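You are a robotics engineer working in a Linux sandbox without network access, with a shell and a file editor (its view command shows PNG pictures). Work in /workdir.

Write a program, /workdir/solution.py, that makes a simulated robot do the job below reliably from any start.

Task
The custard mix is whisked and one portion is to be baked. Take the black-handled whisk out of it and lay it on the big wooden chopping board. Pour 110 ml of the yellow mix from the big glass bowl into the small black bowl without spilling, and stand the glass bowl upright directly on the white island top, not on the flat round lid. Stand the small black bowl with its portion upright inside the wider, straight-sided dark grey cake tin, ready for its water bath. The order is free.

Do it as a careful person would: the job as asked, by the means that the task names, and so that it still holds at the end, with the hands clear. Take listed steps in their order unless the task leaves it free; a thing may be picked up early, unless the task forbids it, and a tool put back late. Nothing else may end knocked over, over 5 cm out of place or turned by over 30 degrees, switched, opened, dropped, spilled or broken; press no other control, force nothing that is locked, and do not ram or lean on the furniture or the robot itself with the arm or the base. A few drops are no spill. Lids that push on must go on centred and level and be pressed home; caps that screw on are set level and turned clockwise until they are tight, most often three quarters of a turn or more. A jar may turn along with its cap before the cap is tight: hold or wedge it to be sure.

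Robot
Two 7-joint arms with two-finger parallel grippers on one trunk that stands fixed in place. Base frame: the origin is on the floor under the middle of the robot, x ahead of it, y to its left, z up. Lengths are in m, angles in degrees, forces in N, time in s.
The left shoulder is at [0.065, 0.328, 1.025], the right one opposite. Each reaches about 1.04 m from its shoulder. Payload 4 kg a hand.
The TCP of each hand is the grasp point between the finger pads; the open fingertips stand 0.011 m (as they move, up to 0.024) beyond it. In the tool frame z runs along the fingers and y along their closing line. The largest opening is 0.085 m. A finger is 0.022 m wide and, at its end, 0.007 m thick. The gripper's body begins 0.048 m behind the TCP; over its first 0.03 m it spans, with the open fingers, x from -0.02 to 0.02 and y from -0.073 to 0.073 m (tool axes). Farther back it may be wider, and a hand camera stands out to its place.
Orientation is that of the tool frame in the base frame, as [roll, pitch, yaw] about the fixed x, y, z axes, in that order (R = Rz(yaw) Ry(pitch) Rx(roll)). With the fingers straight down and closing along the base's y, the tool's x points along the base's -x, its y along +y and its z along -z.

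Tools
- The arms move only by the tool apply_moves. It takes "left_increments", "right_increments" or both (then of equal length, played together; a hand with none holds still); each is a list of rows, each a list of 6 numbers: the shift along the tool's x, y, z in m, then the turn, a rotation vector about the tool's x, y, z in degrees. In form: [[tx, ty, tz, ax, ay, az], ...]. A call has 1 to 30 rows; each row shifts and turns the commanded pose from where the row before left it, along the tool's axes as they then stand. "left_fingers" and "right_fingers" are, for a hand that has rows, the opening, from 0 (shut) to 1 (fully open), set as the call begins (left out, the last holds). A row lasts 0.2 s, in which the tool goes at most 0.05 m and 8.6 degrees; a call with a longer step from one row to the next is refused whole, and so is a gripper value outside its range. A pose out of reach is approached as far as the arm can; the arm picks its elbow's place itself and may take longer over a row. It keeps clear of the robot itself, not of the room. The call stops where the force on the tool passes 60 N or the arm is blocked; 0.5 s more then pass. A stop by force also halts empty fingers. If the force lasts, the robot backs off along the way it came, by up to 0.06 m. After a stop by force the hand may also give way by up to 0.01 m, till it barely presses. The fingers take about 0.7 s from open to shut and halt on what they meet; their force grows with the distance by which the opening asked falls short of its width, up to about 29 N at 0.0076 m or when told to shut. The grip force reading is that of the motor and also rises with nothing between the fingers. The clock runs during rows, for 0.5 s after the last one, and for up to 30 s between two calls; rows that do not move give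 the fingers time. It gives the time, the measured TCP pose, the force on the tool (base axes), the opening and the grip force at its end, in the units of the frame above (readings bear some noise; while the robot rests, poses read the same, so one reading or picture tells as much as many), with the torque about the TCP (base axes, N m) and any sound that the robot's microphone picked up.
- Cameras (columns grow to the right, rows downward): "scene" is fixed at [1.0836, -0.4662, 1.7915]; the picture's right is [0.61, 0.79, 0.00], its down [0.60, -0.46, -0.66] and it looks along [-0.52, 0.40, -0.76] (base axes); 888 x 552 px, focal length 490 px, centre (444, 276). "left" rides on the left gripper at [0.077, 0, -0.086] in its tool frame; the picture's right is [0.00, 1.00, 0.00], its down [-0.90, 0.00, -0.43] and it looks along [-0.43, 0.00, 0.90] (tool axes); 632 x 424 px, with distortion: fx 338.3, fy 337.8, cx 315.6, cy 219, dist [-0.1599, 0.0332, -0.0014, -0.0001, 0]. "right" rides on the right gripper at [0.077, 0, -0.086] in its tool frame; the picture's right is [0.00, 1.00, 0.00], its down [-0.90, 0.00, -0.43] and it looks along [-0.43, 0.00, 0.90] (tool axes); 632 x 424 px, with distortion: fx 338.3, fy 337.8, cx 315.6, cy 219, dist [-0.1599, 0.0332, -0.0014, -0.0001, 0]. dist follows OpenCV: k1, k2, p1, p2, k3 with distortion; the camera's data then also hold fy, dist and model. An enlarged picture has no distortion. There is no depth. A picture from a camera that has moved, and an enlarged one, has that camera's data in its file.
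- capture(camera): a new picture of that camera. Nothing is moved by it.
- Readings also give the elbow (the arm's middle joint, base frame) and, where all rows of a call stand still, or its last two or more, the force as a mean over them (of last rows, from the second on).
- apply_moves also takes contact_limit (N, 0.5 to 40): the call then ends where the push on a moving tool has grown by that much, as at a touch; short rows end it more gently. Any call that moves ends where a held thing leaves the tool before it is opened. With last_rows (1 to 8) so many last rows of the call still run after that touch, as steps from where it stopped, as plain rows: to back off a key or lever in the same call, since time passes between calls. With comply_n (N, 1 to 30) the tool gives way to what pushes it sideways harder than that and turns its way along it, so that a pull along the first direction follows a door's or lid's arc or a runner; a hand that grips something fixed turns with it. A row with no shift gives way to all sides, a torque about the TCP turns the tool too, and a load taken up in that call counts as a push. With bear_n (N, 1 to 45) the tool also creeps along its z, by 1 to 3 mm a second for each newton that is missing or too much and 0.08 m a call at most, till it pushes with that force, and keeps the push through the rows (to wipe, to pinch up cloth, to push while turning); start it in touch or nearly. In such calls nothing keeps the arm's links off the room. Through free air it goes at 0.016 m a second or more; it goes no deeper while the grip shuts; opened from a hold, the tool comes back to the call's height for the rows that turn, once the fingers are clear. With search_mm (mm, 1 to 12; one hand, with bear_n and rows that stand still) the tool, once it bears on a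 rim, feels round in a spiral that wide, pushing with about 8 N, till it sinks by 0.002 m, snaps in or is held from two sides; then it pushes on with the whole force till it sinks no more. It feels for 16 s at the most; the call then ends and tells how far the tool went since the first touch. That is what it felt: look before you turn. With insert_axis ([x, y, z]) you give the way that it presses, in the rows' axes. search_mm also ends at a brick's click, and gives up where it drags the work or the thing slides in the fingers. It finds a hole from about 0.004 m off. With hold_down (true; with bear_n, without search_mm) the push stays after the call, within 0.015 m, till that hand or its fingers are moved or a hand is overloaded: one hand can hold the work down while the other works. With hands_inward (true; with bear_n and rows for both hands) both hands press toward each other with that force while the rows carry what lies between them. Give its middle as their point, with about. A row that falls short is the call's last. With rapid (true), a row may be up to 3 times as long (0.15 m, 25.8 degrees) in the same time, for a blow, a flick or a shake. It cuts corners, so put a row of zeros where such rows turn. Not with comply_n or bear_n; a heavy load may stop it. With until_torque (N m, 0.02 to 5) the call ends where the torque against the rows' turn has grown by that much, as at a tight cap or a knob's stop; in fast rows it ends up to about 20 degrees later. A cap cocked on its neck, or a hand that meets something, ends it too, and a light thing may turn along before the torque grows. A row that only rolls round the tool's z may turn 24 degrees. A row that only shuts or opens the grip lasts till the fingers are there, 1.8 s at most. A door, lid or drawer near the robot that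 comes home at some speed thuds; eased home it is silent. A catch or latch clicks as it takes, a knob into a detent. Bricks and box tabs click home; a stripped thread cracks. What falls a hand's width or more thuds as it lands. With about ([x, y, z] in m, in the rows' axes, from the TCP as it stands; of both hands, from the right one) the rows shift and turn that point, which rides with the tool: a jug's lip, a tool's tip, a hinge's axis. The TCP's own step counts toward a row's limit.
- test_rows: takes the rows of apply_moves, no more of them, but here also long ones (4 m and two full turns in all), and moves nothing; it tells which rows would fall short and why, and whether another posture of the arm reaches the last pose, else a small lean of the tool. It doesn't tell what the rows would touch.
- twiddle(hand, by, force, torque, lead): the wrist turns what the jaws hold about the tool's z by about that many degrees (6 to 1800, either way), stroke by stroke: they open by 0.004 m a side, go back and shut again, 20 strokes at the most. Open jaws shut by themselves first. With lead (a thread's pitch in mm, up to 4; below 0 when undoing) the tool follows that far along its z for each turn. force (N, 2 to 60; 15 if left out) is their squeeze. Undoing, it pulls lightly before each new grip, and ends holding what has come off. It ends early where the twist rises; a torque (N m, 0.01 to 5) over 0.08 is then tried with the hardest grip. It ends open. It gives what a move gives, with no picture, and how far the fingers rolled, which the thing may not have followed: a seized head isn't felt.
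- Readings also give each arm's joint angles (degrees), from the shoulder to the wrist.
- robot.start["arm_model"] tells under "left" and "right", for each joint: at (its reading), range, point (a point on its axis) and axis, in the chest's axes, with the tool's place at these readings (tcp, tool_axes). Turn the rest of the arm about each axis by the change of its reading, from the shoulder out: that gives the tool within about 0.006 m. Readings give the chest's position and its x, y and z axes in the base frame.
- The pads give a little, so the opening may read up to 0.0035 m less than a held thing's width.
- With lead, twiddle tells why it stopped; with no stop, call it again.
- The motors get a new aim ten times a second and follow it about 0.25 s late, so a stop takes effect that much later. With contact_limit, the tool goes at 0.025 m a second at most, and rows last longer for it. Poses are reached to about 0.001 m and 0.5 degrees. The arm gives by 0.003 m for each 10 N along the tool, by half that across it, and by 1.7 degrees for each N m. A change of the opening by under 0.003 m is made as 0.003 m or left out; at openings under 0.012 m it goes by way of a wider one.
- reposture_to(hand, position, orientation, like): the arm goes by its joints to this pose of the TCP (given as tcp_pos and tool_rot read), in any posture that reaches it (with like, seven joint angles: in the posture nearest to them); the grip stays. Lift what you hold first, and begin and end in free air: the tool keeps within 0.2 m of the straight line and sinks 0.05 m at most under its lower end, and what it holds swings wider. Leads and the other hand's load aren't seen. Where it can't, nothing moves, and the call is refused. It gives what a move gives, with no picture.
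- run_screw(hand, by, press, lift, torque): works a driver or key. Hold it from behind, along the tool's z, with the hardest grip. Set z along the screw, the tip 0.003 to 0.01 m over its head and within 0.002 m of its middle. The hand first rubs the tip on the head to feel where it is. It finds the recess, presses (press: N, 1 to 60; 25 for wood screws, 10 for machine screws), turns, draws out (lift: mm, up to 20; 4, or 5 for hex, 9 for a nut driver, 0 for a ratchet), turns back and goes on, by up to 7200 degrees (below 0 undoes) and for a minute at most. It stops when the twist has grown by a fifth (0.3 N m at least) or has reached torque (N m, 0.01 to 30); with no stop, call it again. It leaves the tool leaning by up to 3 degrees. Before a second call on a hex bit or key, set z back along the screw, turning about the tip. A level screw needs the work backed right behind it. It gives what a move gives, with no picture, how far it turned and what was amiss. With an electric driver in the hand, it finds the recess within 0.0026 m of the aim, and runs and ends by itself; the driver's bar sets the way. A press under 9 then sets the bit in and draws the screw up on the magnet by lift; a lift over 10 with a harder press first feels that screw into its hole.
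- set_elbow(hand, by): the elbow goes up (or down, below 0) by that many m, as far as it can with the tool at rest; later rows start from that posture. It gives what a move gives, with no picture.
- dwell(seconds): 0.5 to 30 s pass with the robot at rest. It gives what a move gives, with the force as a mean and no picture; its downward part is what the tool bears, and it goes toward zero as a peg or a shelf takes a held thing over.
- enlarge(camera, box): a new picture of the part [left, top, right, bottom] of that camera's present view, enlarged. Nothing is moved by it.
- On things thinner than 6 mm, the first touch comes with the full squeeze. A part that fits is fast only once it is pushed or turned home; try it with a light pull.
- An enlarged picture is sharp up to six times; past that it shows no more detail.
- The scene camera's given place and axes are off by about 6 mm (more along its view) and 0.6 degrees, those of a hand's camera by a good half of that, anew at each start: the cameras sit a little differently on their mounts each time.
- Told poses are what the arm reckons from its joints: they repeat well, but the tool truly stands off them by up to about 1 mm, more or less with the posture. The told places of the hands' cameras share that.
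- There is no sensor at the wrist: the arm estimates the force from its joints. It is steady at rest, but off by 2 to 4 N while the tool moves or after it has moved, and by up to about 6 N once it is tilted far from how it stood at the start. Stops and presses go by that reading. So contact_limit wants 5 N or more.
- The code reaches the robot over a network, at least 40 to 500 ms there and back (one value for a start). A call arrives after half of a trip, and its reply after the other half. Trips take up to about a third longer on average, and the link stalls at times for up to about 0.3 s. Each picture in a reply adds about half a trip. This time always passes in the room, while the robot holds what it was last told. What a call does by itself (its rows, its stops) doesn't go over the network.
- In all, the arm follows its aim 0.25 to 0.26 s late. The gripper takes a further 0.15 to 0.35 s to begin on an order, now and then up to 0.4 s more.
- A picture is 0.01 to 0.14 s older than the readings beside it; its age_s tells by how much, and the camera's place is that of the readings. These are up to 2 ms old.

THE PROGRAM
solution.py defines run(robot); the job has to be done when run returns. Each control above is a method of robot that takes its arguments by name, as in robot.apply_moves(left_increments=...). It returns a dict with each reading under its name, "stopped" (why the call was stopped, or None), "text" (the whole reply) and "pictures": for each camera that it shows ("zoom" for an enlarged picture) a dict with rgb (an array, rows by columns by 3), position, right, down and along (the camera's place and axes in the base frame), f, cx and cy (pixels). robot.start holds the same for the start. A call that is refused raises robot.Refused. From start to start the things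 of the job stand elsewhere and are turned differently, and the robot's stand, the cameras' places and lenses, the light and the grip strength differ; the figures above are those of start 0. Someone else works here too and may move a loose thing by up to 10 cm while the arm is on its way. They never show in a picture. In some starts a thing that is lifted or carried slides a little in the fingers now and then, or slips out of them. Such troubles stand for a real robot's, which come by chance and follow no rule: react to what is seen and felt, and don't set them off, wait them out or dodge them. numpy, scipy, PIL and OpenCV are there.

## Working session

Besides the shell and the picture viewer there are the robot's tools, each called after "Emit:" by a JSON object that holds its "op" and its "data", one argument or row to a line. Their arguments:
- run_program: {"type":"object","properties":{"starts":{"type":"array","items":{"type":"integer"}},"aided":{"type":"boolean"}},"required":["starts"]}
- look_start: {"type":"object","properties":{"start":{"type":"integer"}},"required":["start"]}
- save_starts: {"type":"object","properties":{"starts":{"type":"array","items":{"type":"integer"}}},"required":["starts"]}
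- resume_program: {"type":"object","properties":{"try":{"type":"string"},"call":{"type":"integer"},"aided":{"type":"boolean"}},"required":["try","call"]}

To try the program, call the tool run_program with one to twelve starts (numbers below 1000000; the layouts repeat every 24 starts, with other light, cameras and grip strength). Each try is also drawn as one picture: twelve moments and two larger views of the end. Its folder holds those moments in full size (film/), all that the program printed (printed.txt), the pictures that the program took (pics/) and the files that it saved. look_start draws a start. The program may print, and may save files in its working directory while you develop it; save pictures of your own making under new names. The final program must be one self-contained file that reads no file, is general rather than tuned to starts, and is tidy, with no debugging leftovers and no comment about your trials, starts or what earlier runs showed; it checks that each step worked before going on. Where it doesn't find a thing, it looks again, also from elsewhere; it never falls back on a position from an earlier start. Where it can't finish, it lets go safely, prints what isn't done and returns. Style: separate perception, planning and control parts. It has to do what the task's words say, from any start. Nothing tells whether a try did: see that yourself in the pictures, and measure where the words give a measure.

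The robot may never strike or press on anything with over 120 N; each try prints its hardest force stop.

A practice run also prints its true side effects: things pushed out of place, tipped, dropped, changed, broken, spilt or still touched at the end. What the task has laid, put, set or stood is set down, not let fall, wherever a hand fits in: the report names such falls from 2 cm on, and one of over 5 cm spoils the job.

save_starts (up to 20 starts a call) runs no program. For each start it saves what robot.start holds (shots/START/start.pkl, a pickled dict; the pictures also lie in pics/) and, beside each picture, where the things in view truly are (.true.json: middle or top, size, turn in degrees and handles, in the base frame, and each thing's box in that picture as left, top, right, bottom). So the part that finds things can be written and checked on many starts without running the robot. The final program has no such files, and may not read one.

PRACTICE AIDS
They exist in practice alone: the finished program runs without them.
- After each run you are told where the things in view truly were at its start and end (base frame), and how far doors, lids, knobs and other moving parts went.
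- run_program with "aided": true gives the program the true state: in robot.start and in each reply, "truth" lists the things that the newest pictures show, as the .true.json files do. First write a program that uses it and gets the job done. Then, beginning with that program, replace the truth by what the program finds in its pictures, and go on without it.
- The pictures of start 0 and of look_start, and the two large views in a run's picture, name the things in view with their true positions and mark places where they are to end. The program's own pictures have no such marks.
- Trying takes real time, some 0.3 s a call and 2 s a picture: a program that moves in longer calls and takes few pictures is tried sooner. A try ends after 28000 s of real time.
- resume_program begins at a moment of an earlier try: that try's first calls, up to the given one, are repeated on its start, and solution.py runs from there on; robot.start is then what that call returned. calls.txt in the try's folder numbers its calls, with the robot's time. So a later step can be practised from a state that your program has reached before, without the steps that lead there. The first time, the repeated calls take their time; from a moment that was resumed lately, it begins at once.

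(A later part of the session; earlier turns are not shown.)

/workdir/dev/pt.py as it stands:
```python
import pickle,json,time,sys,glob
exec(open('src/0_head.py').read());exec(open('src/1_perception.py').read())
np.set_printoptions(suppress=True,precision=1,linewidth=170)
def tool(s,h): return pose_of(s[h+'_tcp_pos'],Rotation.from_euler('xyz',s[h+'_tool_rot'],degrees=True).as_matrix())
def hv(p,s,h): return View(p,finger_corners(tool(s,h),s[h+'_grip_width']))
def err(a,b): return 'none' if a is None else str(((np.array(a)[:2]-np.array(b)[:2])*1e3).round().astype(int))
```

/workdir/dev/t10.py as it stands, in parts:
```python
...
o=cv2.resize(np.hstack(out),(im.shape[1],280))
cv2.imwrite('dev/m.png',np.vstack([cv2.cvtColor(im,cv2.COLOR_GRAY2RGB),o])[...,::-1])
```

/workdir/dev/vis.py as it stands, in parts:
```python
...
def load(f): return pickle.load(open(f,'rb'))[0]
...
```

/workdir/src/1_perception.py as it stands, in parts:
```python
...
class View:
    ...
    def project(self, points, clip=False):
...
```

```bash
cd /workdir; ls -l --time-style=full-iso runs/009_start*/ | grep -E "solution|printed|film.png|runs|v007"; cut -c1-230 runs/009_start0/log.txt
```

```text
runs/009_start0/:
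-rw-r--r-- 1 agent agent 1584916 1970-01-01 00:00:00.000000000 +0000 film.png
-rw-r--r-- 1 agent agent     207 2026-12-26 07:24:05.160272094 +0000 printed.txt
-rw-r--r-- 1 agent agent   74392 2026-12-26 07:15:55.536294083 +0000 solution.py
-rw-r--r-- 1 agent agent  366570 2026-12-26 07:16:54.879520775 +0000 v007.pkl
runs/009_start6/:
-rw-r--r-- 1 agent agent 1710541 1970-01-01 00:00:00.000000000 +0000 film.png
-rw-r--r-- 1 agent agent       1 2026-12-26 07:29:36.664257207 +0000 printed.txt
-rw-r--r-- 1 agent agent   74392 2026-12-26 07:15:49.984294332 +0000 solution.py
-rw-r--r-- 1 agent agent  402681 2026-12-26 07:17:03.067393526 +0000 v007.pkl
      TRUTH whisk [0.572, 0.028, 0.999] 29 [[0.495, 0.013, 1.042]]
      TRUTH glass mixing bowl [0.647, 0.038, 0.96] 0
      TRUTH black bowl [0.466, 0.264, 0.945] 0
      TRUTH cake tin_top [0.74, 0.31, 0.914]
      TRUTH bowl lid [0.632, 0.036, 0.915] 0
      TRUTH chopping board [0.612, -0.322, 0.935] 0
      spot_custard -> ([0.644 0.052 0.95 ], 0.966) [0.52s]
      fit_standing_glass -> ([0.649 0.045 0.913], 0.508) [0.11s]
      spot_dark_vessel black bowl -> ([0.452 0.268 0.91 ], 0.924) [0.45s]
      fit_dark_rim black bowl -> (P[0.465 0.265 0.98 ] r[0. 0. 0.], 1.000) [0.02s]
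      spot_dark_vessel cake tin -> ([0.748 0.316 0.91 ], 0.958) [0.44s]
      fit_dark_rim cake tin -> (P[0.745 0.314 0.984] r[0. 0. 0.], 0.924) [0.02s]
      find_board -> P[ 0.613 -0.318  0.96 ] r[0. 0. 0.] [1.35s]
  1    4.2 apply_ l n3 [0.3803, 0.3806, 1.2265] F[0, -1, 0] w0.0852 J[108, -28, 71, 72, 29, 115, 154]  
  2   12.2 repost l n0 [0.3803, 0.3799, 1.19] F[0, 1, 1] w0.0852 J[-13, -16, 1, 98, -6, 73, 15]  
      TRUTH cake tin [0.74, 0.31, 0.947] 0
  3   14.1 apply_ r n5 [0.3795, -0.2604, 1.1913] F[0, 0, 0] w0.0852 J[19, 2, 7, 78, 0, 100, 168]  
  4   24.4 repost r n0 [0.3799, -0.2604, 1.1905] F[0, 0, -1] w0.0852 J[14, -15, -4, 98, 7, 74, -18]  
  5   25.3 apply_ l n1 [0.3803, 0.3799, 1.1902] F[-1, 1, 2] w0.0852 J[-13, -16, 1, 98, -6, 73, 15]  
  6   27.4 apply_ r n4 [0.5014, -0.3201, 1.1492] F[0, 0, 0] w0.0000 J[11, -4, 9, 99, 1, 55, -1]  
  7        capture right  (['stopped', 'text', 'taken', 'truth', 'pictures'], 'taken')
      find_board -> P[ 0.61  -0.321  0.96 ] r[ 0.  0. -3.] [0.45s]
  8   30.8 apply_ r n9 [0.4049, -0.0421, 1.1509] F[0, -1, -1] w0.0000 J[29, 0, -21, 94, 18, 61, -38]  
  9        capture right  
 10   33.3 apply_ r n3 [0.4063, 0.0691, 1.1509] F[0, 0, 0] w0.0000 J[39, 13, -26, 82, 27, 65, -47]  
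 11        capture right  
      find_whisk -> ([0.496 0.013 1.043], [ 0.866  0.169 -0.471]) [0.11s]
      lies_on -> False [0.00s]
 12   36.9 apply_ r n7 [0.5133, 0.0174, 1.0934] F[0, 0, -1] w0.0636 J[30, 40, -21, 42, 14, 100, -33]  
 13        capture right  
      handle_is_at -> True [0.02s]
 14   40.3 apply_ r n6 [0.5136, 0.0168, 1.0375] F[0, 1, -2] w0.0636 J[28, 40, -21, 54, 13, 89, -34]  
 15   42.9 apply_ r n5 [0.5136, 0.017, 1.0379] F[0, 1, -1] w0.0264 J[28, 40, -21, 54, 13, 89, -34]  
      TRUTH whisk [0.572, 0.028, 0.999] 29 [[0.494, 0.013, 1.042]]
 16   47.8 apply_ r n21 [0.5133, 0.0171, 1.1296] F[-1, 0, -2] w0.0264 J[34, 17, -18, 80, 28, 60, -48]  
      TRUTH whisk [0.583, 0.03, 1.128] 4 [[0.495, 0.013, 1.123]]
 17   51.4 apply_ r n14 [0.5695, -0.3731, 1.1308] F[-1, 2, -2] w0.0264 J[-38, 20, -22, 77, -24, 74, 75]  
      TRUTH whisk [0.614, -0.317, 1.129] 4 [[0.558, -0.388, 1.124]]
 18        capture right  
      TRUTH whisk [0.614, -0.317, 1.128] 4 [[0.558, -0.388, 1.124]]
      find_board -> P[ 0.612 -0.326  0.96 ] r[ 0.  0. -3.] [0.29s]
 19   54.1 apply_ r n6 [0.57, -0.3726, 1.0117] F[0, 2, -1] w0.0264 J[-40, 25, -25, 93, -24, 55, 83]  
      TRUTH whisk [0.614, -0.317, 1.009] 4 [[0.558, -0.387, 1.005]]
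 20   57.2 apply_ r n14 [0.57, -0.373, 0.9862] F[0, 1, 1] w0.0264 J[-40, 27, -25, 96, -25, 51, 85] ["stopped in row 12 (right hand): the force on the tool changed by as much as was asked; the commanded pose now lies on the row's l
      TRUTH whisk [0.614, -0.317, 0.985] 5 [[0.558, -0.388, 0.979]]
 21   59.6 apply_ r n5 [0.57, -0.373, 0.9862] F[0, 1, 1] w0.0511 J[-40, 27, -25, 96, -25, 51, 85]  
      TRUTH whisk [0.615, -0.318, 0.983] 4 [[0.559, -0.388, 0.977]]
 22   61.1 apply_ r n4 [0.5467, -0.402, 1.045] F[-1, 1, -1] w0.0511 J[-45, 22, -24, 91, -25, 62, 86]  
 23   64.3 apply_ r n12 [0.4412, -0.4482, 1.1506] F[0, 0, 0] w0.0000 J[-48, -9, -20, 102, -15, 59, 25]  
 24        capture right  
 25   66.0 apply_ r n3 [0.44, -0.3412, 1.1497] F[0, 0, 0] w0.0000 J[-45, -14, -30, 105, -16, 59, 18]  
 26        capture right  
      find_whisk -> ([ 0.559 -0.385  0.972], [0.626 0.756 0.191]) [0.12s]
      lies_on -> True [0.00s]
 27   68.1 apply_ r n4 [0.3799, -0.2595, 1.1904] F[-2, -1, 0] w0.0000 J[-43, -22, -35, 97, -16, 75, 8]  
 28   70.1 apply_ l n6 [0.5671, 0.3149, 1.1497] F[-3, 1, 1] w0.0000 J[-10, -2, -11, 106, 0, 31, -2]  
 29        capture left  
      spot_dark_vessel cake tin -> ([0.741 0.31  0.91 ], 0.802) [0.07s]
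      fit_dark_rim cake tin -> (P[0.74  0.31  0.984] r[0. 0. 0.], 0.932) [0.02s]
 30   71.7 apply_ r n1 [0.3801, -0.2599, 1.1903] F[-2, 0, 0] w0.0000 J[-43, -21, -36, 97, -15, 76, 7]  
 31   73.9 apply_ l n7 [0.3541, 0.2746, 1.1498] F[-2, -1, 2] w0.0000 J[-6, -24, -11, 112, -5, 61, 0]  
 32        capture left  
      spot_dark_vessel black bowl -> ([0.461 0.261 0.91 ], 0.975) [0.07s]
      fit_dark_rim black bowl -> (P[0.465 0.264 0.98 ] r[0. 0. 0.], 1.000) [0.02s]
      pouring_heading -> 0.000 [0.02s]
 33   76.0 apply_ l n4 [0.3805, 0.3805, 1.19] F[0, -1, 2] w0.0000 J[-7, -16, 5, 98, -4, 74, 13]  
 34   78.9 apply_ r n9 [0.5442, 0.0132, 1.1495] F[0, 0, 0] w0.0000 J[-103, -31, -109, 71, -31, 67, 3]  
 35        capture right  
      spot_custard -> ([0.653 0.049 0.95 ], 0.853) [0.06s]
      fit_standing_glass -> ([0.65  0.039 0.913], 0.492) [0.11s]
      glass_heading -> 0.000 [0.01s]
 36   82.7 apply_ l n12 [0.6185, 0.1583, 1.0395] F[-2, 0, 0] w0.0379 J[31, 15, 7, 110, 58, 17, -100] r n12 [0.6175, -0.0818, 1.0405] F[-1, 0, 0] w0.0379 J[-101, -36, -109, 102, -48, 21, -10]  
 37        capture left  
      spot_custard -> ([ 0.68  -0.075  0.95 ], 0.269) [0.04s]
 38        capture right  
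      spot_custard -> ([0.672 0.021 0.95 ], 0.441) [0.03s]
      fit_standing_glass -> ([0.65  0.041 0.913], 0.342) [0.11s]
 39   84.6 apply_ l n1 [0.6185, 0.16, 1.0394] F[-2, 1, 1] w0.0379 J[31, 15, 7, 111, 58, 17, -100] r n1 [0.6175, -0.0785, 1.041] F[-1, 0, 0] w0.0379 J[-101, -36, -109, 102, -48, 22, -11]  
 40   87.3 apply_ l n6 [0.6224, 0.1451, 0.9926] F[-2, 0, 2] w0.0379 J[44, 21, 21, 114, 79, 10, -125] r n6 [0.6221, -0.0625, 0.9928] F[-1, 0, 1] w0.0379 J[-105, -39, -118, 104, -54, 14, -8]  
 41   89.6 apply_ l n5 [0.6227, 0.1449, 0.9943] F[-2, 2, 3] w0.0067 J[44, 21, 23, 114, 83, 7, -127] r n5 [0.6225, -0.064, 0.9931] F[0, -4, 0] w0.0072 J[-107, -37, -121, 105, -54, 13, -5]  
      TRUTH glass mixing bowl [0.647, 0.04, 0.96] 1
 42        capture left  
 43        capture right  
      fit_held_glass -> (P[0.646 0.038 1.001] r[ 0.5 -2.8  0. ], 0.563) [0.14s]
 44   93.3 apply_ l n10 [0.622, 0.1451, 1.0852] F[-4, 2, -6] w0.0072 J[25, 13, -1, 104, 43, 24, -82] r n10 [0.6213, -0.064, 1.0879] F[2, -3, -9] w0.0067 J[-99, -36, -102, 94, -43, 32, -17]  
      TRUTH glass mixing bowl [0.645, 0.04, 1.053] 3
      TRUTH bowl lid [0.631, 0.036, 0.915] 0
 45        capture left  
 46        capture right  
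      fit_held_glass -> (P[0.646 0.035 1.093] r[ 0.9 -1.1  0. ], 0.508) [0.10s]
      custard_in_glass -> 488.649 [0.02s]
      pouring_heading -> 0.000 [0.01s]
 47  101.4 apply_ l n30 [0.3092, 0.3717, 1.0932] F[-2, 6, -4] w0.0065 J[25, -38, 21, 128, 14, 54, -33] r n30 [0.3109, 0.1604, 1.0939] F[2, -7, -9] w0.0067 J[-75, -31, -134, 74, 9, 68, -92]  
      TRUTH glass mixing bowl [0.322, 0.264, 1.052] 19
 48        capture left  
 49        capture right  
      fit_held_glass -> (P[0.329 0.267 1.097] r[-1.6 16.6  0.2], 0.611) [0.15s]
      custard_in_glass -> 476.482 [0.02s]
 50        capture left  
      spot_dark_vessel black bowl -> ([0.467 0.258 0.91 ], 0.405) [0.06s]
      fit_dark_rim black bowl -> (P[0.466 0.263 0.98 ] r[0. 0. 0.], 0.451) [0.02s]
 51        capture right  
      spot_dark_vessel black bowl -> ([0.475 0.266 0.91 ], 0.433) [0.06s]
      fit_dark_rim black bowl -> (P[0.468 0.266 0.98 ] r[0. 0. 0.], 0.488) [0.02s]
 52  104.8 apply_ l n3 [0.3213, 0.3661, 1.0863] F[-1, 6, -4] w0.0065 J[25, -34, 20, 127, 14, 54, -33] r n3 [0.3202, 0.155, 1.0794] F[0, -6, -10] w0.0067 J[-77, -30, -134, 77, 6, 64, -90]  
      TRUTH glass mixing bowl [0.331, 0.26, 1.04] 21
 53        enlarge right [86, 41, 267, 249] 
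      fit_dark_rim black bowl -> (P[0.472 0.269 0.976] r[0. 0. 0.], 0.506) [0.04s]
      custard_in_black_bowl -> ([0.472 0.269 0.91 ], False, None) [0.06s]
 54        enlarge left [355, 37, 539, 243] 
      fit_dark_rim black bowl -> (P[0.468 0.261 0.978] r[0. 0. 0.], 0.500) [0.04s]
      custard_in_black_bowl -> ([0.468 0.261 0.91 ], False, None) [0.05s]
 55  111.0 apply_ l n14 [0.3214, 0.3669, 1.0917] F[-4, 7, -2] w0.0048 J[18, -48, 15, 143, 21, 32, -37] r n14 [0.3254, 0.1525, 1.0836] F[1, -6, -9] w0.0065 J[-80, -27, -156, 88, 46, 62, -125]  
      TRUTH glass mixing bowl [0.345, 0.258, 1.047] 4
 56  118.0 apply_ l n30 [0.6286, 0.1446, 1.0896] F[-5, 6, -4] w0.0043 J[-119, -18, -134, 107, 20, 10, -63] r n30 [0.6291, -0.071, 1.0767] F[1, -4, -7] w0.0072 J[-125, -21, -150, 100, 38, 19, -88]  
      TRUTH glass mixing bowl [0.649, 0.035, 1.04] 5
 57  120.4 apply_ l n5 [0.629, 0.1415, 1.0933] F[-1, 0, 2] w0.0379 J[-116, -18, -132, 106, 21, 12, -64] r n5 [0.6286, -0.0658, 1.0803] F[-1, 1, 0] w0.0379 J[-123, -21, -149, 100, 40, 18, -89]  
      TRUTH glass mixing bowl [0.584, 0.034, 0.96] 0
      TRUTH bowl lid [0.629, 0.035, 0.915] 0
 58  122.5 apply_ l n6 [0.6252, 0.1577, 1.1404] F[-2, 0, 1] w0.0379 J[-120, -12, -136, 102, 23, 19, -62] r n6 [0.6226, -0.0734, 1.1363] F[-1, 0, 0] w0.0379 J[-122, -16, -149, 98, 39, 23, -84]  
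Stopped: the glass bowl could not be carried on: a pose was out of reach.
Not done: the portion is not poured; the glass bowl does not stand on the island top; the black bowl does not stand in the cake tin
 59  125.2 apply_ l n10 [0.3809, 0.3807, 1.1908] F[0, 1, 2] w0.0379 J[-120, 47, -154, 123, 54, 58, -68]  
 60  133.2 repost l n0 [0.3797, 0.3801, 1.1899] F[-1, 1, 3] w0.0379 J[-15, -16, 0, 99, -7, 73, 16]  
 61  135.8 apply_ r n9 [0.38, -0.2606, 1.1901] F[-1, 1, 1] w0.0379 J[-111, 35, -164, 124, 57, 59, -93]  
 62  143.8 repost r n0 [0.3803, -0.2597, 1.1904] F[0, 1, -1] w0.0379 J[13, -15, -5, 98, 7, 74, -18]  
```

```bash
cd /workdir; grep -E "^ (20|55|56) " runs/009_start0/log.txt; echo; grep -v -E "capture|TRUTH (bowl lid|cake|chop)" runs/009_start6/log.txt | cut -c1-215 | sed -n '14,400p'
```

```text
 20   57.2 apply_ r n14 [0.57, -0.373, 0.9862] F[0, 1, 1] w0.0264 J[-40, 27, -25, 96, -25, 51, 85] ["stopped in row 12 (right hand): the force on the tool changed by as much as was asked; the commanded pose now lies on the row's line, as far along as the tool got"] STOP stopped in row 12 (right hand): the force on the tool changed by as much as was asked; the commanded pose now lies on the row's line, as far along as the tool got
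 55  111.0 apply_ l n14 [0.3214, 0.3669, 1.0917] F[-4, 7, -2] w0.0048 J[18, -48, 15, 143, 21, 32, -37] r n14 [0.3254, 0.1525, 1.0836] F[1, -6, -9] w0.0065 J[-80, -27, -156, 88, 46, 62, -125]  
 56  118.0 apply_ l n30 [0.6286, 0.1446, 1.0896] F[-5, 6, -4] w0.0043 J[-119, -18, -134, 107, 20, 10, -63] r n30 [0.6291, -0.071, 1.0767] F[1, -4, -7] w0.0072 J[-125, -21, -150, 100, 38, 19, -88]  

  4   27.9 repost r n0 [0.3797, -0.2599, 1.1902] F[2, 0, -1] w0.0851 J[13, -15, -4, 98, 6, 74, -18]  
  5   29.6 apply_ l n1 [0.3806, 0.3807, 1.1889] F[0, -3, -1] w0.0851 J[-13, -16, 1, 99, -5, 73, 14]  
  6   31.3 apply_ r n2 [0.3968, -0.3222, 1.15] F[-1, -2, 0] w0.0000 J[12, -19, 7, 110, 5, 59, -6]  
      find_board -> P[ 0.521 -0.314  0.96 ] r[0. 0. 0.] [0.43s]
  8   34.8 apply_ r n8 [0.2957, -0.051, 1.1494] F[0, -1, 0] w0.0000 J[20, -12, -36, 103, 11, 62, -37]  
 10   37.0 apply_ r n4 [0.2999, 0.063, 1.1511] F[2, 0, -2] w0.0000 J[27, 7, -51, 90, 30, 68, -57]  
      find_whisk -> ([0.399 0.019 1.046], [ 0.864  0.176 -0.472]) [0.11s]
      lies_on -> False [0.00s]
 12   39.8 apply_ r n7 [0.4168, 0.0219, 1.096] F[0, 0, -2] w0.0639 J[23, 32, -42, 62, 21, 93, -48]  
      handle_is_at -> True [0.02s]
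 14   43.3 apply_ r n6 [0.4172, 0.022, 1.0392] F[1, 1, -1] w0.0637 J[21, 32, -42, 72, 21, 83, -49]  
 15   45.9 apply_ r n5 [0.417, 0.0222, 1.0397] F[0, 1, -1] w0.0253 J[21, 32, -42, 71, 21, 83, -49]  
      TRUTH whisk [0.469, 0.033, 0.999] 29 [[0.392, 0.017, 1.041]]
 16   51.1 apply_ r n21 [0.4167, 0.0225, 1.1299] F[0, -1, -4] w0.0253 J[26, 12, -39, 90, 36, 64, -63]  
      TRUTH whisk [0.482, 0.036, 1.124] 10 [[0.394, 0.018, 1.117]]
 17   53.9 apply_ r n10 [0.4828, -0.2596, 1.1284] F[1, -1, -1] w0.0253 J[13, 12, -23, 88, 36, 83, -96]  
      TRUTH whisk [0.521, -0.314, 1.122] 10 [[0.47, -0.241, 1.116]]
      find_board -> P[ 0.516 -0.32   0.96 ] r[0. 0. 0.] [0.33s]
 19   56.7 apply_ r n6 [0.4831, -0.2581, 1.0081] F[3, -2, -2] w0.0253 J[15, 17, -21, 104, 42, 67, -110]  
      TRUTH whisk [0.522, -0.313, 1.001] 10 [[0.47, -0.239, 0.995]]
 20   59.0 apply_ r n14 [0.4829, -0.2583, 0.9943] F[2, -3, -1] w0.0253 J[16, 18, -20, 105, 43, 65, -112] ["stopped in row 8 (right hand): the force on the tool changed by as much as was asked; the commanded pose now
      TRUTH whisk [0.522, -0.313, 0.983] 8 [[0.47, -0.24, 0.977]]
 21   61.2 apply_ r n5 [0.4829, -0.2583, 0.9943] F[3, -3, -2] w0.0515 J[16, 18, -20, 105, 43, 65, -112]  
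      TRUTH whisk [0.519, -0.315, 0.983] 4 [[0.469, -0.241, 0.977]]
 22   62.9 apply_ r n4 [0.4616, -0.2273, 1.0538] F[1, -3, -3] w0.0515 J[20, 14, -22, 98, 39, 76, -109]  
 23   66.1 apply_ r n12 [0.3552, -0.2939, 1.1506] F[1, 0, 0] w0.0000 J[22, -24, 6, 112, 10, 62, -14]  
 25   68.0 apply_ r n3 [0.3574, -0.1879, 1.1497] F[0, 1, 0] w0.0000 J[23, -18, -8, 109, 9, 62, -23]  
      find_whisk -> ([ 0.472 -0.239  0.979], [ 0.578 -0.814  0.054]) [0.12s]
      lies_on -> True [0.00s]
 27   70.2 apply_ r n4 [0.3798, -0.2608, 1.1902] F[1, 0, -2] w0.0000 J[19, -16, 0, 98, 8, 73, -20]  
 28   72.0 apply_ l n5 [0.5225, 0.3175, 1.1497] F[2, -1, 0] w0.0000 J[-9, 0, -10, 95, 0, 55, 0]  
      spot_dark_vessel cake tin -> ([0.646 0.312 0.91 ], 0.882) [0.08s]
      fit_dark_rim cake tin -> (P[0.642 0.311 0.984] r[0. 0. 0.], 0.608) [0.03s]
 30   73.7 apply_ r n1 [0.3799, -0.2603, 1.19] F[2, -1, -2] w0.0000 J[19, -15, -1, 98, 8, 74, -21]  
 31   77.0 apply_ l n9 [0.2358, 0.2657, 1.1512] F[2, -1, -1] w0.0000 J[-4, -42, -9, 116, -8, 75, 4]  
      spot_dark_vessel black bowl -> ([0.349 0.247 0.91 ], 0.929) [0.08s]
      fit_dark_rim black bowl -> (P[0.351 0.254 0.98 ] r[0. 0. 0.], 0.775) [0.03s]
      pouring_heading -> 30.000 [0.05s]
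 33   80.2 apply_ l n5 [0.3789, 0.38, 1.1893] F[2, -2, -3] w0.0000 J[-5, -16, 6, 99, -3, 73, 12]  
 34   83.1 apply_ r n7 [0.4345, 0.0066, 1.1503] F[2, -1, -1] w0.0000 J[32, 8, -22, 87, 22, 62, -41]  
      spot_custard -> ([0.552 0.048 0.95 ], 0.777) [0.06s]
      fit_standing_glass -> ([0.553 0.042 0.913], 0.400) [0.12s]
      glass_heading -> 0.000 [0.02s]
 36   88.1 apply_ l n10 [0.5207, 0.162, 1.0414] F[2, -2, -2] w0.0380 J[-4, 7, -40, 123, 76, 28, -121] r n10 [0.5215, -0.0767, 1.0409] F[2, -1, -3] w0.0380 J[40, 12, -7, 116, 70, 34, -123]  
      spot_custard -> ([ 0.583 -0.088  0.95 ], 0.304) [0.04s]
      spot_custard -> ([0.575 0.04  0.95 ], 0.456) [0.03s]
      fit_standing_glass -> ([0.559 0.047 0.913], 0.392) [0.11s]
 39   91.0 apply_ l n1 [0.527, 0.1661, 1.0412] F[-1, -2, -3] w0.0380 J[-4, 7, -40, 123, 77, 27, -120] r n1 [0.5266, -0.072, 1.0404] F[1, -2, -3] w0.0380 J[40, 13, -7, 114, 69, 35, -123]  
 40   93.8 apply_ l n6 [0.5313, 0.15, 0.9937] F[-1, -3, -2] w0.0380 J[2, 16, -38, 126, 96, 33, -142] r n6 [0.5312, -0.0561, 0.9926] F[2, -2, -1] w0.0380 J[43, 19, -5, 116, 81, 33, -138]  
 41   96.2 apply_ l n5 [0.5311, 0.1506, 0.9942] F[0, 2, -3] w0.0076 J[1, 15, -38, 127, 100, 32, -145] r n5 [0.5316, -0.0561, 0.9923] F[4, -3, -4] w0.0071 J[42, 18, -5, 117, 83, 32, -139]  
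      TRUTH glass mixing bowl [0.554, 0.046, 0.961] 2
      fit_held_glass -> (P[0.556 0.042 1.006] r[ 2.1 -2.6  0. ], 0.389) [0.17s]
 44  100.1 apply_ l n10 [0.5312, 0.1534, 1.0876] F[-2, 4, -10] w0.0071 J[-6, 4, -41, 116, 57, 29, -100] r n10 [0.5317, -0.0611, 1.0866] F[4, -7, -12] w0.0071 J[38, 11, -10, 106, 56, 41, -107]  
      TRUTH glass mixing bowl [0.552, 0.039, 1.045] 7
      fit_held_glass -> (P[0.551 0.042 1.095] r[0.5 4.5 0.1], 0.302) [0.10s]
      custard_in_glass -> 648.246 [0.02s]
      pouring_heading -> 30.000 [0.02s]
 47  108.0 apply_ l n30 [0.1666, 0.2716, 1.0946] F[-4, 1, -7] w0.0071 J[12, -48, -42, 126, 12, 79, -98] r n30 [0.2733, 0.0852, 1.087] F[7, -6, -12] w0.0071 J[56, 3, -28, 112, 49, 46, -107]  
      TRUTH glass mixing bowl [0.238, 0.181, 1.047] 10
      fit_held_glass -> (P[0.241 0.18  1.102] r[-1.2 11.2 29.8], 0.421) [0.16s]
      custard_in_glass -> 583.034 [0.02s]
      spot_dark_vessel black bowl -> ([0.481 0.312 0.91 ], 0.347) [0.06s]
      spot_dark_vessel black bowl -> ([0.369 0.296 0.91 ], 0.320) [0.06s]
 52  112.8 apply_ l n9 [0.1676, 0.2722, 1.0916] F[-5, 2, -6] w0.0071 J[6, -55, -53, 130, 15, 75, -103] r n9 [0.277, 0.0871, 1.0832] F[9, -6, -11] w0.0071 J[62, 5, -30, 123, 78, 48, -140]  
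      TRUTH glass mixing bowl [0.248, 0.188, 1.048] 5
 53  119.6 apply_ l n30 [0.5387, 0.1621, 1.0914] F[-2, 4, -9] w0.0053 J[-75, -17, -93, 122, 55, 6, -101] r n30 [0.5417, -0.0575, 1.0827] F[4, -10, -10] w0.0071 J[40, 13, -11, 113, 81, 41, -135]  
      TRUTH glass mixing bowl [0.564, 0.045, 1.04] 4
      fit_held_glass -> (P[0.55  0.054 1.083] r[-1.9 -6.4 -0.2], 0.421) [0.14s]
      custard_in_glass -> 827.952 [0.02s]
      glass_heading -> 0.000 [0.01s]
      glass_heading -> 0.000 [0.01s]
 59  128.0 apply_ l n23 [0.7586, 0.0847, 1.1156] F[-1, 5, -9] w0.0053 J[-138, -33, -152, 74, 14, 28, -54] r n23 [0.7595, -0.1331, 1.091] F[3, -7, -11] w0.0071 J[10, 29, -17, 84, 55, 25, -90]  
      TRUTH glass mixing bowl [0.779, -0.028, 1.055] 3
 60  130.3 apply_ l n8 [0.7576, 0.0839, 1.0402] F[-2, 4, -8] w0.0053 J[-134, -38, -148, 82, 13, 16, -57] r n8 [0.7584, -0.134, 1.0161] F[4, -6, -8] w0.0071 J[23, 32, 4, 92, 71, 11, -113]  
      TRUTH glass mixing bowl [0.778, -0.029, 0.979] 3
 61  134.4 apply_ l n20 [0.7585, 0.0849, 1.0172] F[-1, -2, -3] w0.0053 J[-133, -40, -145, 86, 12, 11, -59] r n20 [0.7614, -0.1336, 0.9948] F[2, -2, -8] w0.0069 J[44, 38, 36, 95, 78, -6, -131] ["stopped in row 16 (le
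      TRUTH glass mixing bowl [0.782, -0.028, 0.958] 2
      lower -> True [0.08s]
 62  136.8 apply_ l n5 [0.7585, 0.085, 1.0176] F[0, -3, -2] w0.0380 J[-133, -40, -145, 85, 12, 12, -59] r n5 [0.7605, -0.1338, 0.994] F[1, -2, 0] w0.0389 J[43, 38, 36, 95, 78, -6, -131]  
      TRUTH glass mixing bowl [0.781, -0.029, 0.957] 0
 63  139.6 apply_ l n6 [0.7551, 0.1004, 1.0645] F[2, -4, -3] w0.0380 J[-135, -35, -147, 83, 12, 16, -55] r n6 [0.7534, -0.1378, 1.0437] F[2, -3, 1] w0.0389 J[20, 29, 0, 93, 70, 12, -110]  
 64  143.8 apply_ r n13 [0.3806, -0.2609, 1.1872] F[3, -2, -1] w0.0389 J[-22, -18, -26, 98, -6, 73, -4]  
 65  147.6 apply_ l n11 [0.531, 0.3126, 1.1498] F[2, -2, -2] w0.0000 J[-143, -2, -141, 94, -4, 55, 4]  
      spot_dark_vessel cake tin -> ([0.646 0.307 0.91 ], 0.887) [0.08s]
      fit_dark_rim cake tin -> (P[0.642 0.312 0.984] r[0. 0. 0.], 0.625) [0.04s]
 67  149.9 apply_ r n1 [0.3793, -0.2599, 1.1901] F[2, -2, -2] w0.0389 J[-22, -17, -26, 97, -6, 74, -4]  
 68  152.9 apply_ l n9 [0.2406, 0.2706, 1.1499] F[0, -2, -2] w0.0000 J[-128, 38, -176, 117, 22, 78, -41]  
      spot_dark_vessel black bowl -> ([0.355 0.258 0.91 ], 0.950) [0.07s]
      fit_dark_rim black bowl -> (P[0.35  0.252 0.98 ] r[0. 0. 0.], 0.733) [0.03s]
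      pouring_heading -> 30.000 [0.05s]
 70  156.2 apply_ l n6 [0.3802, 0.379, 1.1899] F[0, -2, -2] w0.0000 J[-114, 33, -139, 101, 30, 75, -17]  
 71  163.4 repost l n0 [0.3801, 0.3794, 1.1901] F[1, -3, -1] w0.0000 J[-15, -16, 0, 98, -6, 73, 16]  
 72  166.0 apply_ r n8 [0.5989, -0.0534, 1.1508] F[2, -1, -2] w0.0000 J[0, 18, -47, 88, 49, 47, -54]  
      spot_custard -> ([ 0.792 -0.02   0.95 ], 0.883) [0.05s]
      fit_standing_glass -> ([ 0.789 -0.021  0.913], 0.692) [0.11s]
      glass_heading -> 0.000 [0.01s]
 74  171.2 apply_ l n15 [0.7583, 0.0999, 1.0414] F[0, -3, -3] w0.0380 J[23, 33, -3, 81, 43, 26, -80] r n15 [0.7565, -0.1413, 1.0403] F[1, -1, -1] w0.0380 J[4, 34, -27, 84, 64, 31, -92]  
      spot_custard -> ([ 0.819 -0.047  0.95 ], 0.362) [0.04s]
      fit_standing_glass -> ([ 0.782 -0.03   0.913], 0.308) [0.11s]
      spot_custard -> ([ 0.811 -0.031  0.95 ], 0.453) [0.04s]
      fit_standing_glass -> ([ 0.791 -0.019  0.913], 0.400) [0.13s]
 77  173.6 apply_ l n1 [0.7559, 0.0957, 1.0413] F[1, -3, -2] w0.0380 J[24, 33, -3, 81, 43, 26, -81] r n1 [0.7542, -0.1449, 1.0403] F[1, 0, -1] w0.0380 J[4, 33, -26, 85, 65, 30, -92]  
 78  176.4 apply_ l n6 [0.7602, 0.0797, 0.9944] F[0, -3, -3] w0.0380 J[28, 37, 2, 83, 48, 21, -90] r n6 [0.7581, -0.1293, 0.9928] F[2, -3, 1] w0.0380 J[10, 37, -20, 88, 73, 26, -104]  
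 79  178.8 apply_ l n5 [0.7609, 0.0801, 0.9946] F[3, 0, -4] w0.0076 J[27, 37, 2, 84, 49, 18, -89] r n5 [0.7595, -0.1307, 0.9923] F[1, -6, -1] w0.0071 J[9, 36, -20, 88, 74, 24, -104]  
      TRUTH glass mixing bowl [0.782, -0.026, 0.957] 1
      fit_held_glass -> (P[ 0.79  -0.028  0.998] r[-0.9  0.5  0. ], 0.468) [0.24s]
 82  182.8 apply_ l n10 [0.7591, 0.0813, 1.0873] F[0, 0, -10] w0.0076 J[20, 32, -10, 74, 38, 34, -72] r n10 [0.7585, -0.1298, 1.0859] F[2, -4, -10] w0.0071 J[1, 33, -33, 78, 57, 37, -80]  
      TRUTH glass mixing bowl [0.78, -0.025, 1.05] 2
      TRUTH glass mixing bowl [0.779, -0.025, 1.051] 2
      fit_held_glass -> (P[ 0.789 -0.026  1.091] r[-1.4  1.8 -0. ], 0.468) [0.14s]
      custard_in_glass -> 577.514 [0.02s]
      pouring_heading -> 30.000 [0.04s]
 85  190.7 apply_ l n30 [0.1638, 0.2652, 1.0938] F[-4, 7, -8] w0.0060 J[46, -31, -33, 124, 20, 88, -128] r n30 [0.2707, 0.0816, 1.0897] F[8, -7, -10] w0.0069 J[25, 7, -58, 106, 41, 52, -95]  
      TRUTH glass mixing bowl [0.228, 0.178, 1.049] 17
      fit_held_glass -> (P[0.239 0.185 1.087] r[-4.8 14.7 29.9], 0.460) [0.15s]
      custard_in_glass -> 876.460 [0.02s]
      spot_dark_vessel black bowl -> ([0.344 0.262 0.91 ], 0.357) [0.06s]
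      spot_dark_vessel black bowl -> ([0.36  0.262 0.91 ], 0.433) [0.06s]
      fit_dark_rim black bowl -> (P[0.354 0.264 0.98 ] r[0. 0. 0.], 0.457) [0.02s]
 90  194.4 apply_ l n3 [0.1703, 0.278, 1.0833] F[-4, 4, -7] w0.0060 J[46, -32, -33, 127, 21, 87, -130] r n3 [0.2776, 0.0948, 1.0792] F[7, -8, -10] w0.0069 J[29, 10, -56, 107, 48, 51, -103]  
      TRUTH glass mixing bowl [0.236, 0.192, 1.039] 16
 91        enlarge right [101, 58, 276, 253] 
      fit_dark_rim black bowl -> (P[0.353 0.262 0.982] r[0. 0. 0.], 0.378) [0.05s]
      custard_in_black_bowl -> ([0.353 0.262 0.91 ], False, None) [0.07s]
 92        enlarge left [344, 54, 519, 247] 
      fit_dark_rim black bowl -> (P[0.354 0.264 0.98 ] r[0. 0. 0.], 0.000) [0.03s]
      custard_in_black_bowl -> None [0.03s]
 93        enlarge right [101, 58, 276, 253] 
      fit_dark_rim black bowl -> (P[0.352 0.261 0.983] r[0. 0. 0.], 0.378) [0.04s]
      custard_in_black_bowl -> ([0.352 0.261 0.91 ], False, None) [0.06s]
 94  198.6 apply_ l n9 [0.1709, 0.2781, 1.0942] F[-3, 4, -8] w0.0060 J[40, -29, -50, 129, 25, 90, -140] r n9 [0.279, 0.095, 1.0899] F[6, -7, -10] w0.0069 J[37, 7, -53, 116, 68, 49, -124]  
      TRUTH glass mixing bowl [0.244, 0.196, 1.054] 3
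 95  205.3 apply_ l n30 [0.7635, 0.0789, 1.0953] F[-2, 2, -10] w0.0055 J[15, 33, -21, 75, 56, 36, -86] r n30 [0.7652, -0.134, 1.0886] F[3, -5, -10] w0.0069 J[2, 33, -33, 79, 62, 36, -87]  
      TRUTH glass mixing bowl [0.785, -0.029, 1.052] 4
      TRUTH glass mixing bowl [0.785, -0.029, 1.051] 4
      fit_held_glass -> (P[ 0.797 -0.03   1.092] r[-0.8  4.4 -0. ], 0.524) [0.25s]
      custard_in_glass -> 586.180 [0.02s]
      glass_heading -> 0.000 [0.01s]
      glass_heading -> 0.000 [0.01s]
101  210.0 apply_ l n4 [0.7565, 0.0817, 1.095] F[-2, 0, -10] w0.0055 J[18, 31, -16, 81, 63, 30, -96] r n4 [0.7579, -0.1313, 1.0893] F[5, -4, -10] w0.0069 J[5, 31, -28, 85, 70, 32, -98]  
      TRUTH glass mixing bowl [0.78, -0.026, 1.053] 1
102  212.4 apply_ l n8 [0.7564, 0.0819, 1.0207] F[-3, -1, -9] w0.0055 J[25, 34, -4, 89, 79, 21, -117] r n8 [0.7581, -0.1315, 1.0151] F[7, -6, -10] w0.0069 J[11, 34, -18, 92, 89, 25, -120]  
      TRUTH glass mixing bowl [0.78, -0.026, 0.979] 1
103  216.1 apply_ l n20 [0.757, 0.0806, 0.9994] F[1, -1, -8] w0.0055 J[27, 36, -1, 90, 89, 20, -128] r n20 [0.7594, -0.1327, 0.9926] F[2, -4, -4] w0.0069 J[12, 36, -17, 94, 99, 24, -131] ["stopped in row 14 (right h
      TRUTH glass mixing bowl [0.781, -0.027, 0.957] 0
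      lower -> True [0.04s]
104  219.0 apply_ l n5 [0.7575, 0.0811, 0.999] F[0, -3, -2] w0.0380 J[27, 36, -1, 90, 87, 21, -127] r n5 [0.7589, -0.1326, 0.9926] F[2, -1, 1] w0.0389 J[12, 36, -17, 94, 98, 24, -130]  
105  221.9 apply_ l n6 [0.7529, 0.0966, 1.046] F[1, -2, -4] w0.0380 J[22, 32, -7, 88, 74, 24, -110] r n6 [0.7466, -0.1414, 1.0475] F[2, -2, -2] w0.0389 J[11, 30, -18, 93, 86, 26, -118]  
106  226.5 apply_ l n15 [0.3796, 0.3798, 1.1892] F[1, -3, -2] w0.0380 J[19, -39, 18, 125, 14, 38, -28]  
107  229.9 repost l n0 [0.3803, 0.3801, 1.1901] F[1, -1, -2] w0.0380 J[-14, -16, 1, 98, -6, 73, 15]  
108  232.6 apply_ r n8 [0.6119, -0.06, 1.1499] F[2, 0, -2] w0.0000 J[0, 19, -47, 87, 49, 47, -53]  
      spot_custard -> ([ 0.79 -0.02  0.95], 0.930) [0.06s]
      fit_standing_glass -> ([ 0.789 -0.019  0.913], 0.592) [0.13s]
110  236.1 apply_ r n9 [0.3804, -0.2595, 1.1896] F[1, -2, -2] w0.0000 J[-26, -18, -28, 97, -8, 73, -2]  
111  238.7 apply_ l n5 [0.5304, 0.3142, 1.15] F[1, -3, -3] w0.0000 J[-8, 1, -11, 94, 1, 55, -1]  
      spot_dark_vessel cake tin -> ([0.646 0.308 0.91 ], 0.882) [0.08s]
      fit_dark_rim cake tin -> (P[0.643 0.31  0.984] r[0. 0. 0.], 0.617) [0.04s]
113  240.3 apply_ r n1 [0.3798, -0.2602, 1.1895] F[1, -2, -2] w0.0000 J[-26, -18, -28, 97, -7, 74, -2]  
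114  243.7 apply_ l n8 [0.244, 0.2758, 1.1503] F[1, -4, -1] w0.0000 J[-5, -41, -8, 116, -8, 74, 5]  
      spot_dark_vessel black bowl -> ([0.35  0.252 0.91 ], 0.873) [0.08s]
      fit_dark_rim black bowl -> (P[0.351 0.254 0.98 ] r[0. 0. 0.], 0.783) [0.03s]
116  245.3 apply_ r n1 [0.3803, -0.2597, 1.1904] F[0, -3, -1] w0.0000 J[-26, -18, -28, 97, -8, 74, -2]  
117  247.7 apply_ l n8 [0.3603, 0.3267, 1.0261] F[0, -1, -3] w0.0320 J[4, -14, 22, 128, -22, 48, 35]  
      spot_dark_vessel black bowl -> ([0.357 0.252 0.91 ], 0.717) [0.06s]
      fit_dark_rim black bowl -> (P[0.349 0.254 0.98 ] r[0. 0. 0.], 0.444) [0.04s]
119  249.3 apply_ l n1 [0.3592, 0.3272, 1.0266] F[0, -1, -3] w0.0320 J[4, -14, 22, 129, -22, 48, 35]  
120  252.1 apply_ l n6 [0.3575, 0.316, 0.9775] F[2, -2, -3] w0.0320 J[7, -10, 24, 136, -29, 38, 42]  
121  254.5 apply_ l n5 [0.3573, 0.3156, 0.9783] F[2, 0, 0] w0.0028 J[7, -10, 24, 136, -29, 38, 43]  
      TRUTH black bowl [0.355, 0.257, 0.946] 0
122  257.6 apply_ l n11 [0.357, 0.3154, 1.0777] F[2, -1, -6] w0.0028 J[3, -18, 16, 121, -18, 57, 25]  
      TRUTH black bowl [0.355, 0.258, 1.044] 2
123  261.4 apply_ l n14 [0.4739, 0.3757, 1.0775] F[0, -2, -6] w0.0028 J[2, 0, 24, 107, -25, 56, 31]  
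      TRUTH black bowl [0.479, 0.318, 1.044] 1
      spot_dark_vessel cake tin -> ([0.629 0.312 0.91 ], 0.491) [0.06s]
      fit_dark_rim cake tin -> (P[0.642 0.313 0.984] r[0. 0. 0.], 0.215) [0.03s]
125  266.1 apply_ l n17 [0.6436, 0.3728, 1.0769] F[2, -4, -6] w0.0028 J[1, 23, 22, 80, -32, 62, 27]  
      TRUTH black bowl [0.649, 0.314, 1.036] 2
126  267.5 apply_ l n3 [0.6441, 0.3729, 1.0607] F[-1, -2, -6] w0.0028 J[1, 23, 21, 82, -33, 59, 29]  
      TRUTH black bowl [0.649, 0.314, 1.02] 2
127  272.3 apply_ l n30 [0.6438, 0.3729, 0.9888] F[1, -1, -5] w0.0028 J[-2, 27, 18, 91, -38, 49, 36] ["stopped in row 19 (left hand): the force on the tool changed by as much as was asked; the commanded pose now lie
      TRUTH black bowl [0.649, 0.313, 0.95] 1
      lower -> True [0.04s]
128  274.8 apply_ l n5 [0.6438, 0.3727, 0.989] F[2, -2, -4] w0.0320 J[-1, 27, 18, 90, -37, 49, 36]  
      TRUTH black bowl [0.649, 0.314, 0.949] 0
129  277.3 apply_ l n5 [0.6435, 0.3836, 1.0371] F[1, -2, -4] w0.0320 J[-2, 24, 20, 85, -34, 56, 32]  
130  278.3 apply_ r n1 [0.3803, -0.2605, 1.1907] F[-1, -2, -1] w0.0000 J[-26, -18, -28, 97, -7, 74, -2]  
131  280.5 apply_ l n7 [0.5313, 0.3128, 1.1505] F[2, -3, -2] w0.0000 J[19, 0, 17, 96, 1, 54, -1]  
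133  282.9 apply_ l n5 [0.3795, 0.3799, 1.1914] F[1, 0, -2] w0.0000 J[18, -18, 20, 99, 5, 74, 2]  
134  283.9 apply_ r n1 [0.3799, -0.26, 1.1903] F[0, -3, -1] w0.0000 J[-26, -18, -28, 97, -8, 74, -2]  
```

View /workdir/runs/009_start6/film.png

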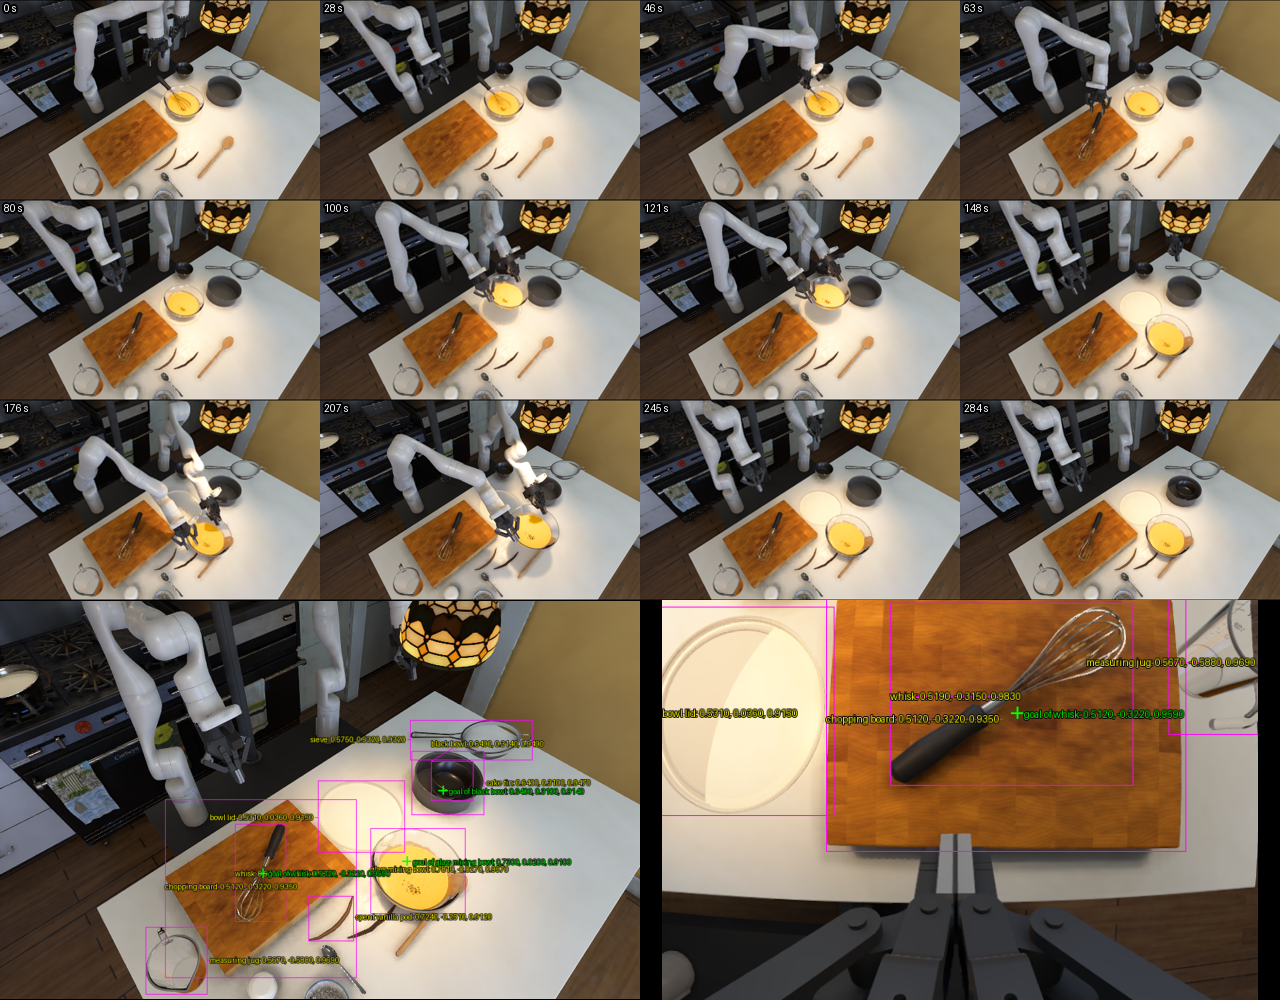

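```bash
cd /workdir; cat >> dev/pt.py <<'E'
def lv(run,n):
    p,t,s=pickle.load(open(f'runs/{run}/v{n:03d}.pkl','rb'));p['rgb']=cv2.imdecode(p['rgb'],1);return p,{x['name']:x for x in t or [] if 'centre' in x},s
def draw(a,v,pts,col=(255,0,0)):
    for u in v.project(pts):
        if abs(u).max()<5000: cv2.circle(a,(int(round(u[0]*8)),int(round(u[1]*8))),8,col,-1,cv2.LINE_AA,3)
def sheet(ims,cols,H=330,out='dev/m.png'):
    ims=[cv2.resize(i,(int(i.shape[1]*H/i.shape[0]),H),interpolation=cv2.INTER_AREA) for i in ims];W=max(i.shape[1] for i in ims)
    ims=[np.pad(i,((0,0),(0,W-i.shape[1]),(0,0))) for i in ims]
    while len(ims)%cols: ims.append(np.zeros_like(ims[0]))
    cv2.imwrite(out,np.vstack([np.hstack(ims[k:k+cols]) for k in range(0,len(ims),cols)])[...,::-1])
def lab(a,t): a=a.copy();cv2.putText(a,str(t),(5,22),0,.8,(255,0,0),2);return a
E
cat > dev/sh.py <<'E'
exec(open('dev/pt.py').read())
sheet([lab(lv(sys.argv[1],int(n))[0]['rgb'],n) for n in sys.argv[4:]],int(sys.argv[2]),int(sys.argv[3]))
E
python3 dev/sh.py 009_start6 4 290 37 38 42 43 45 46 48 49 54 55 86 87 91 92 118 124
```

```text
(no output)
```

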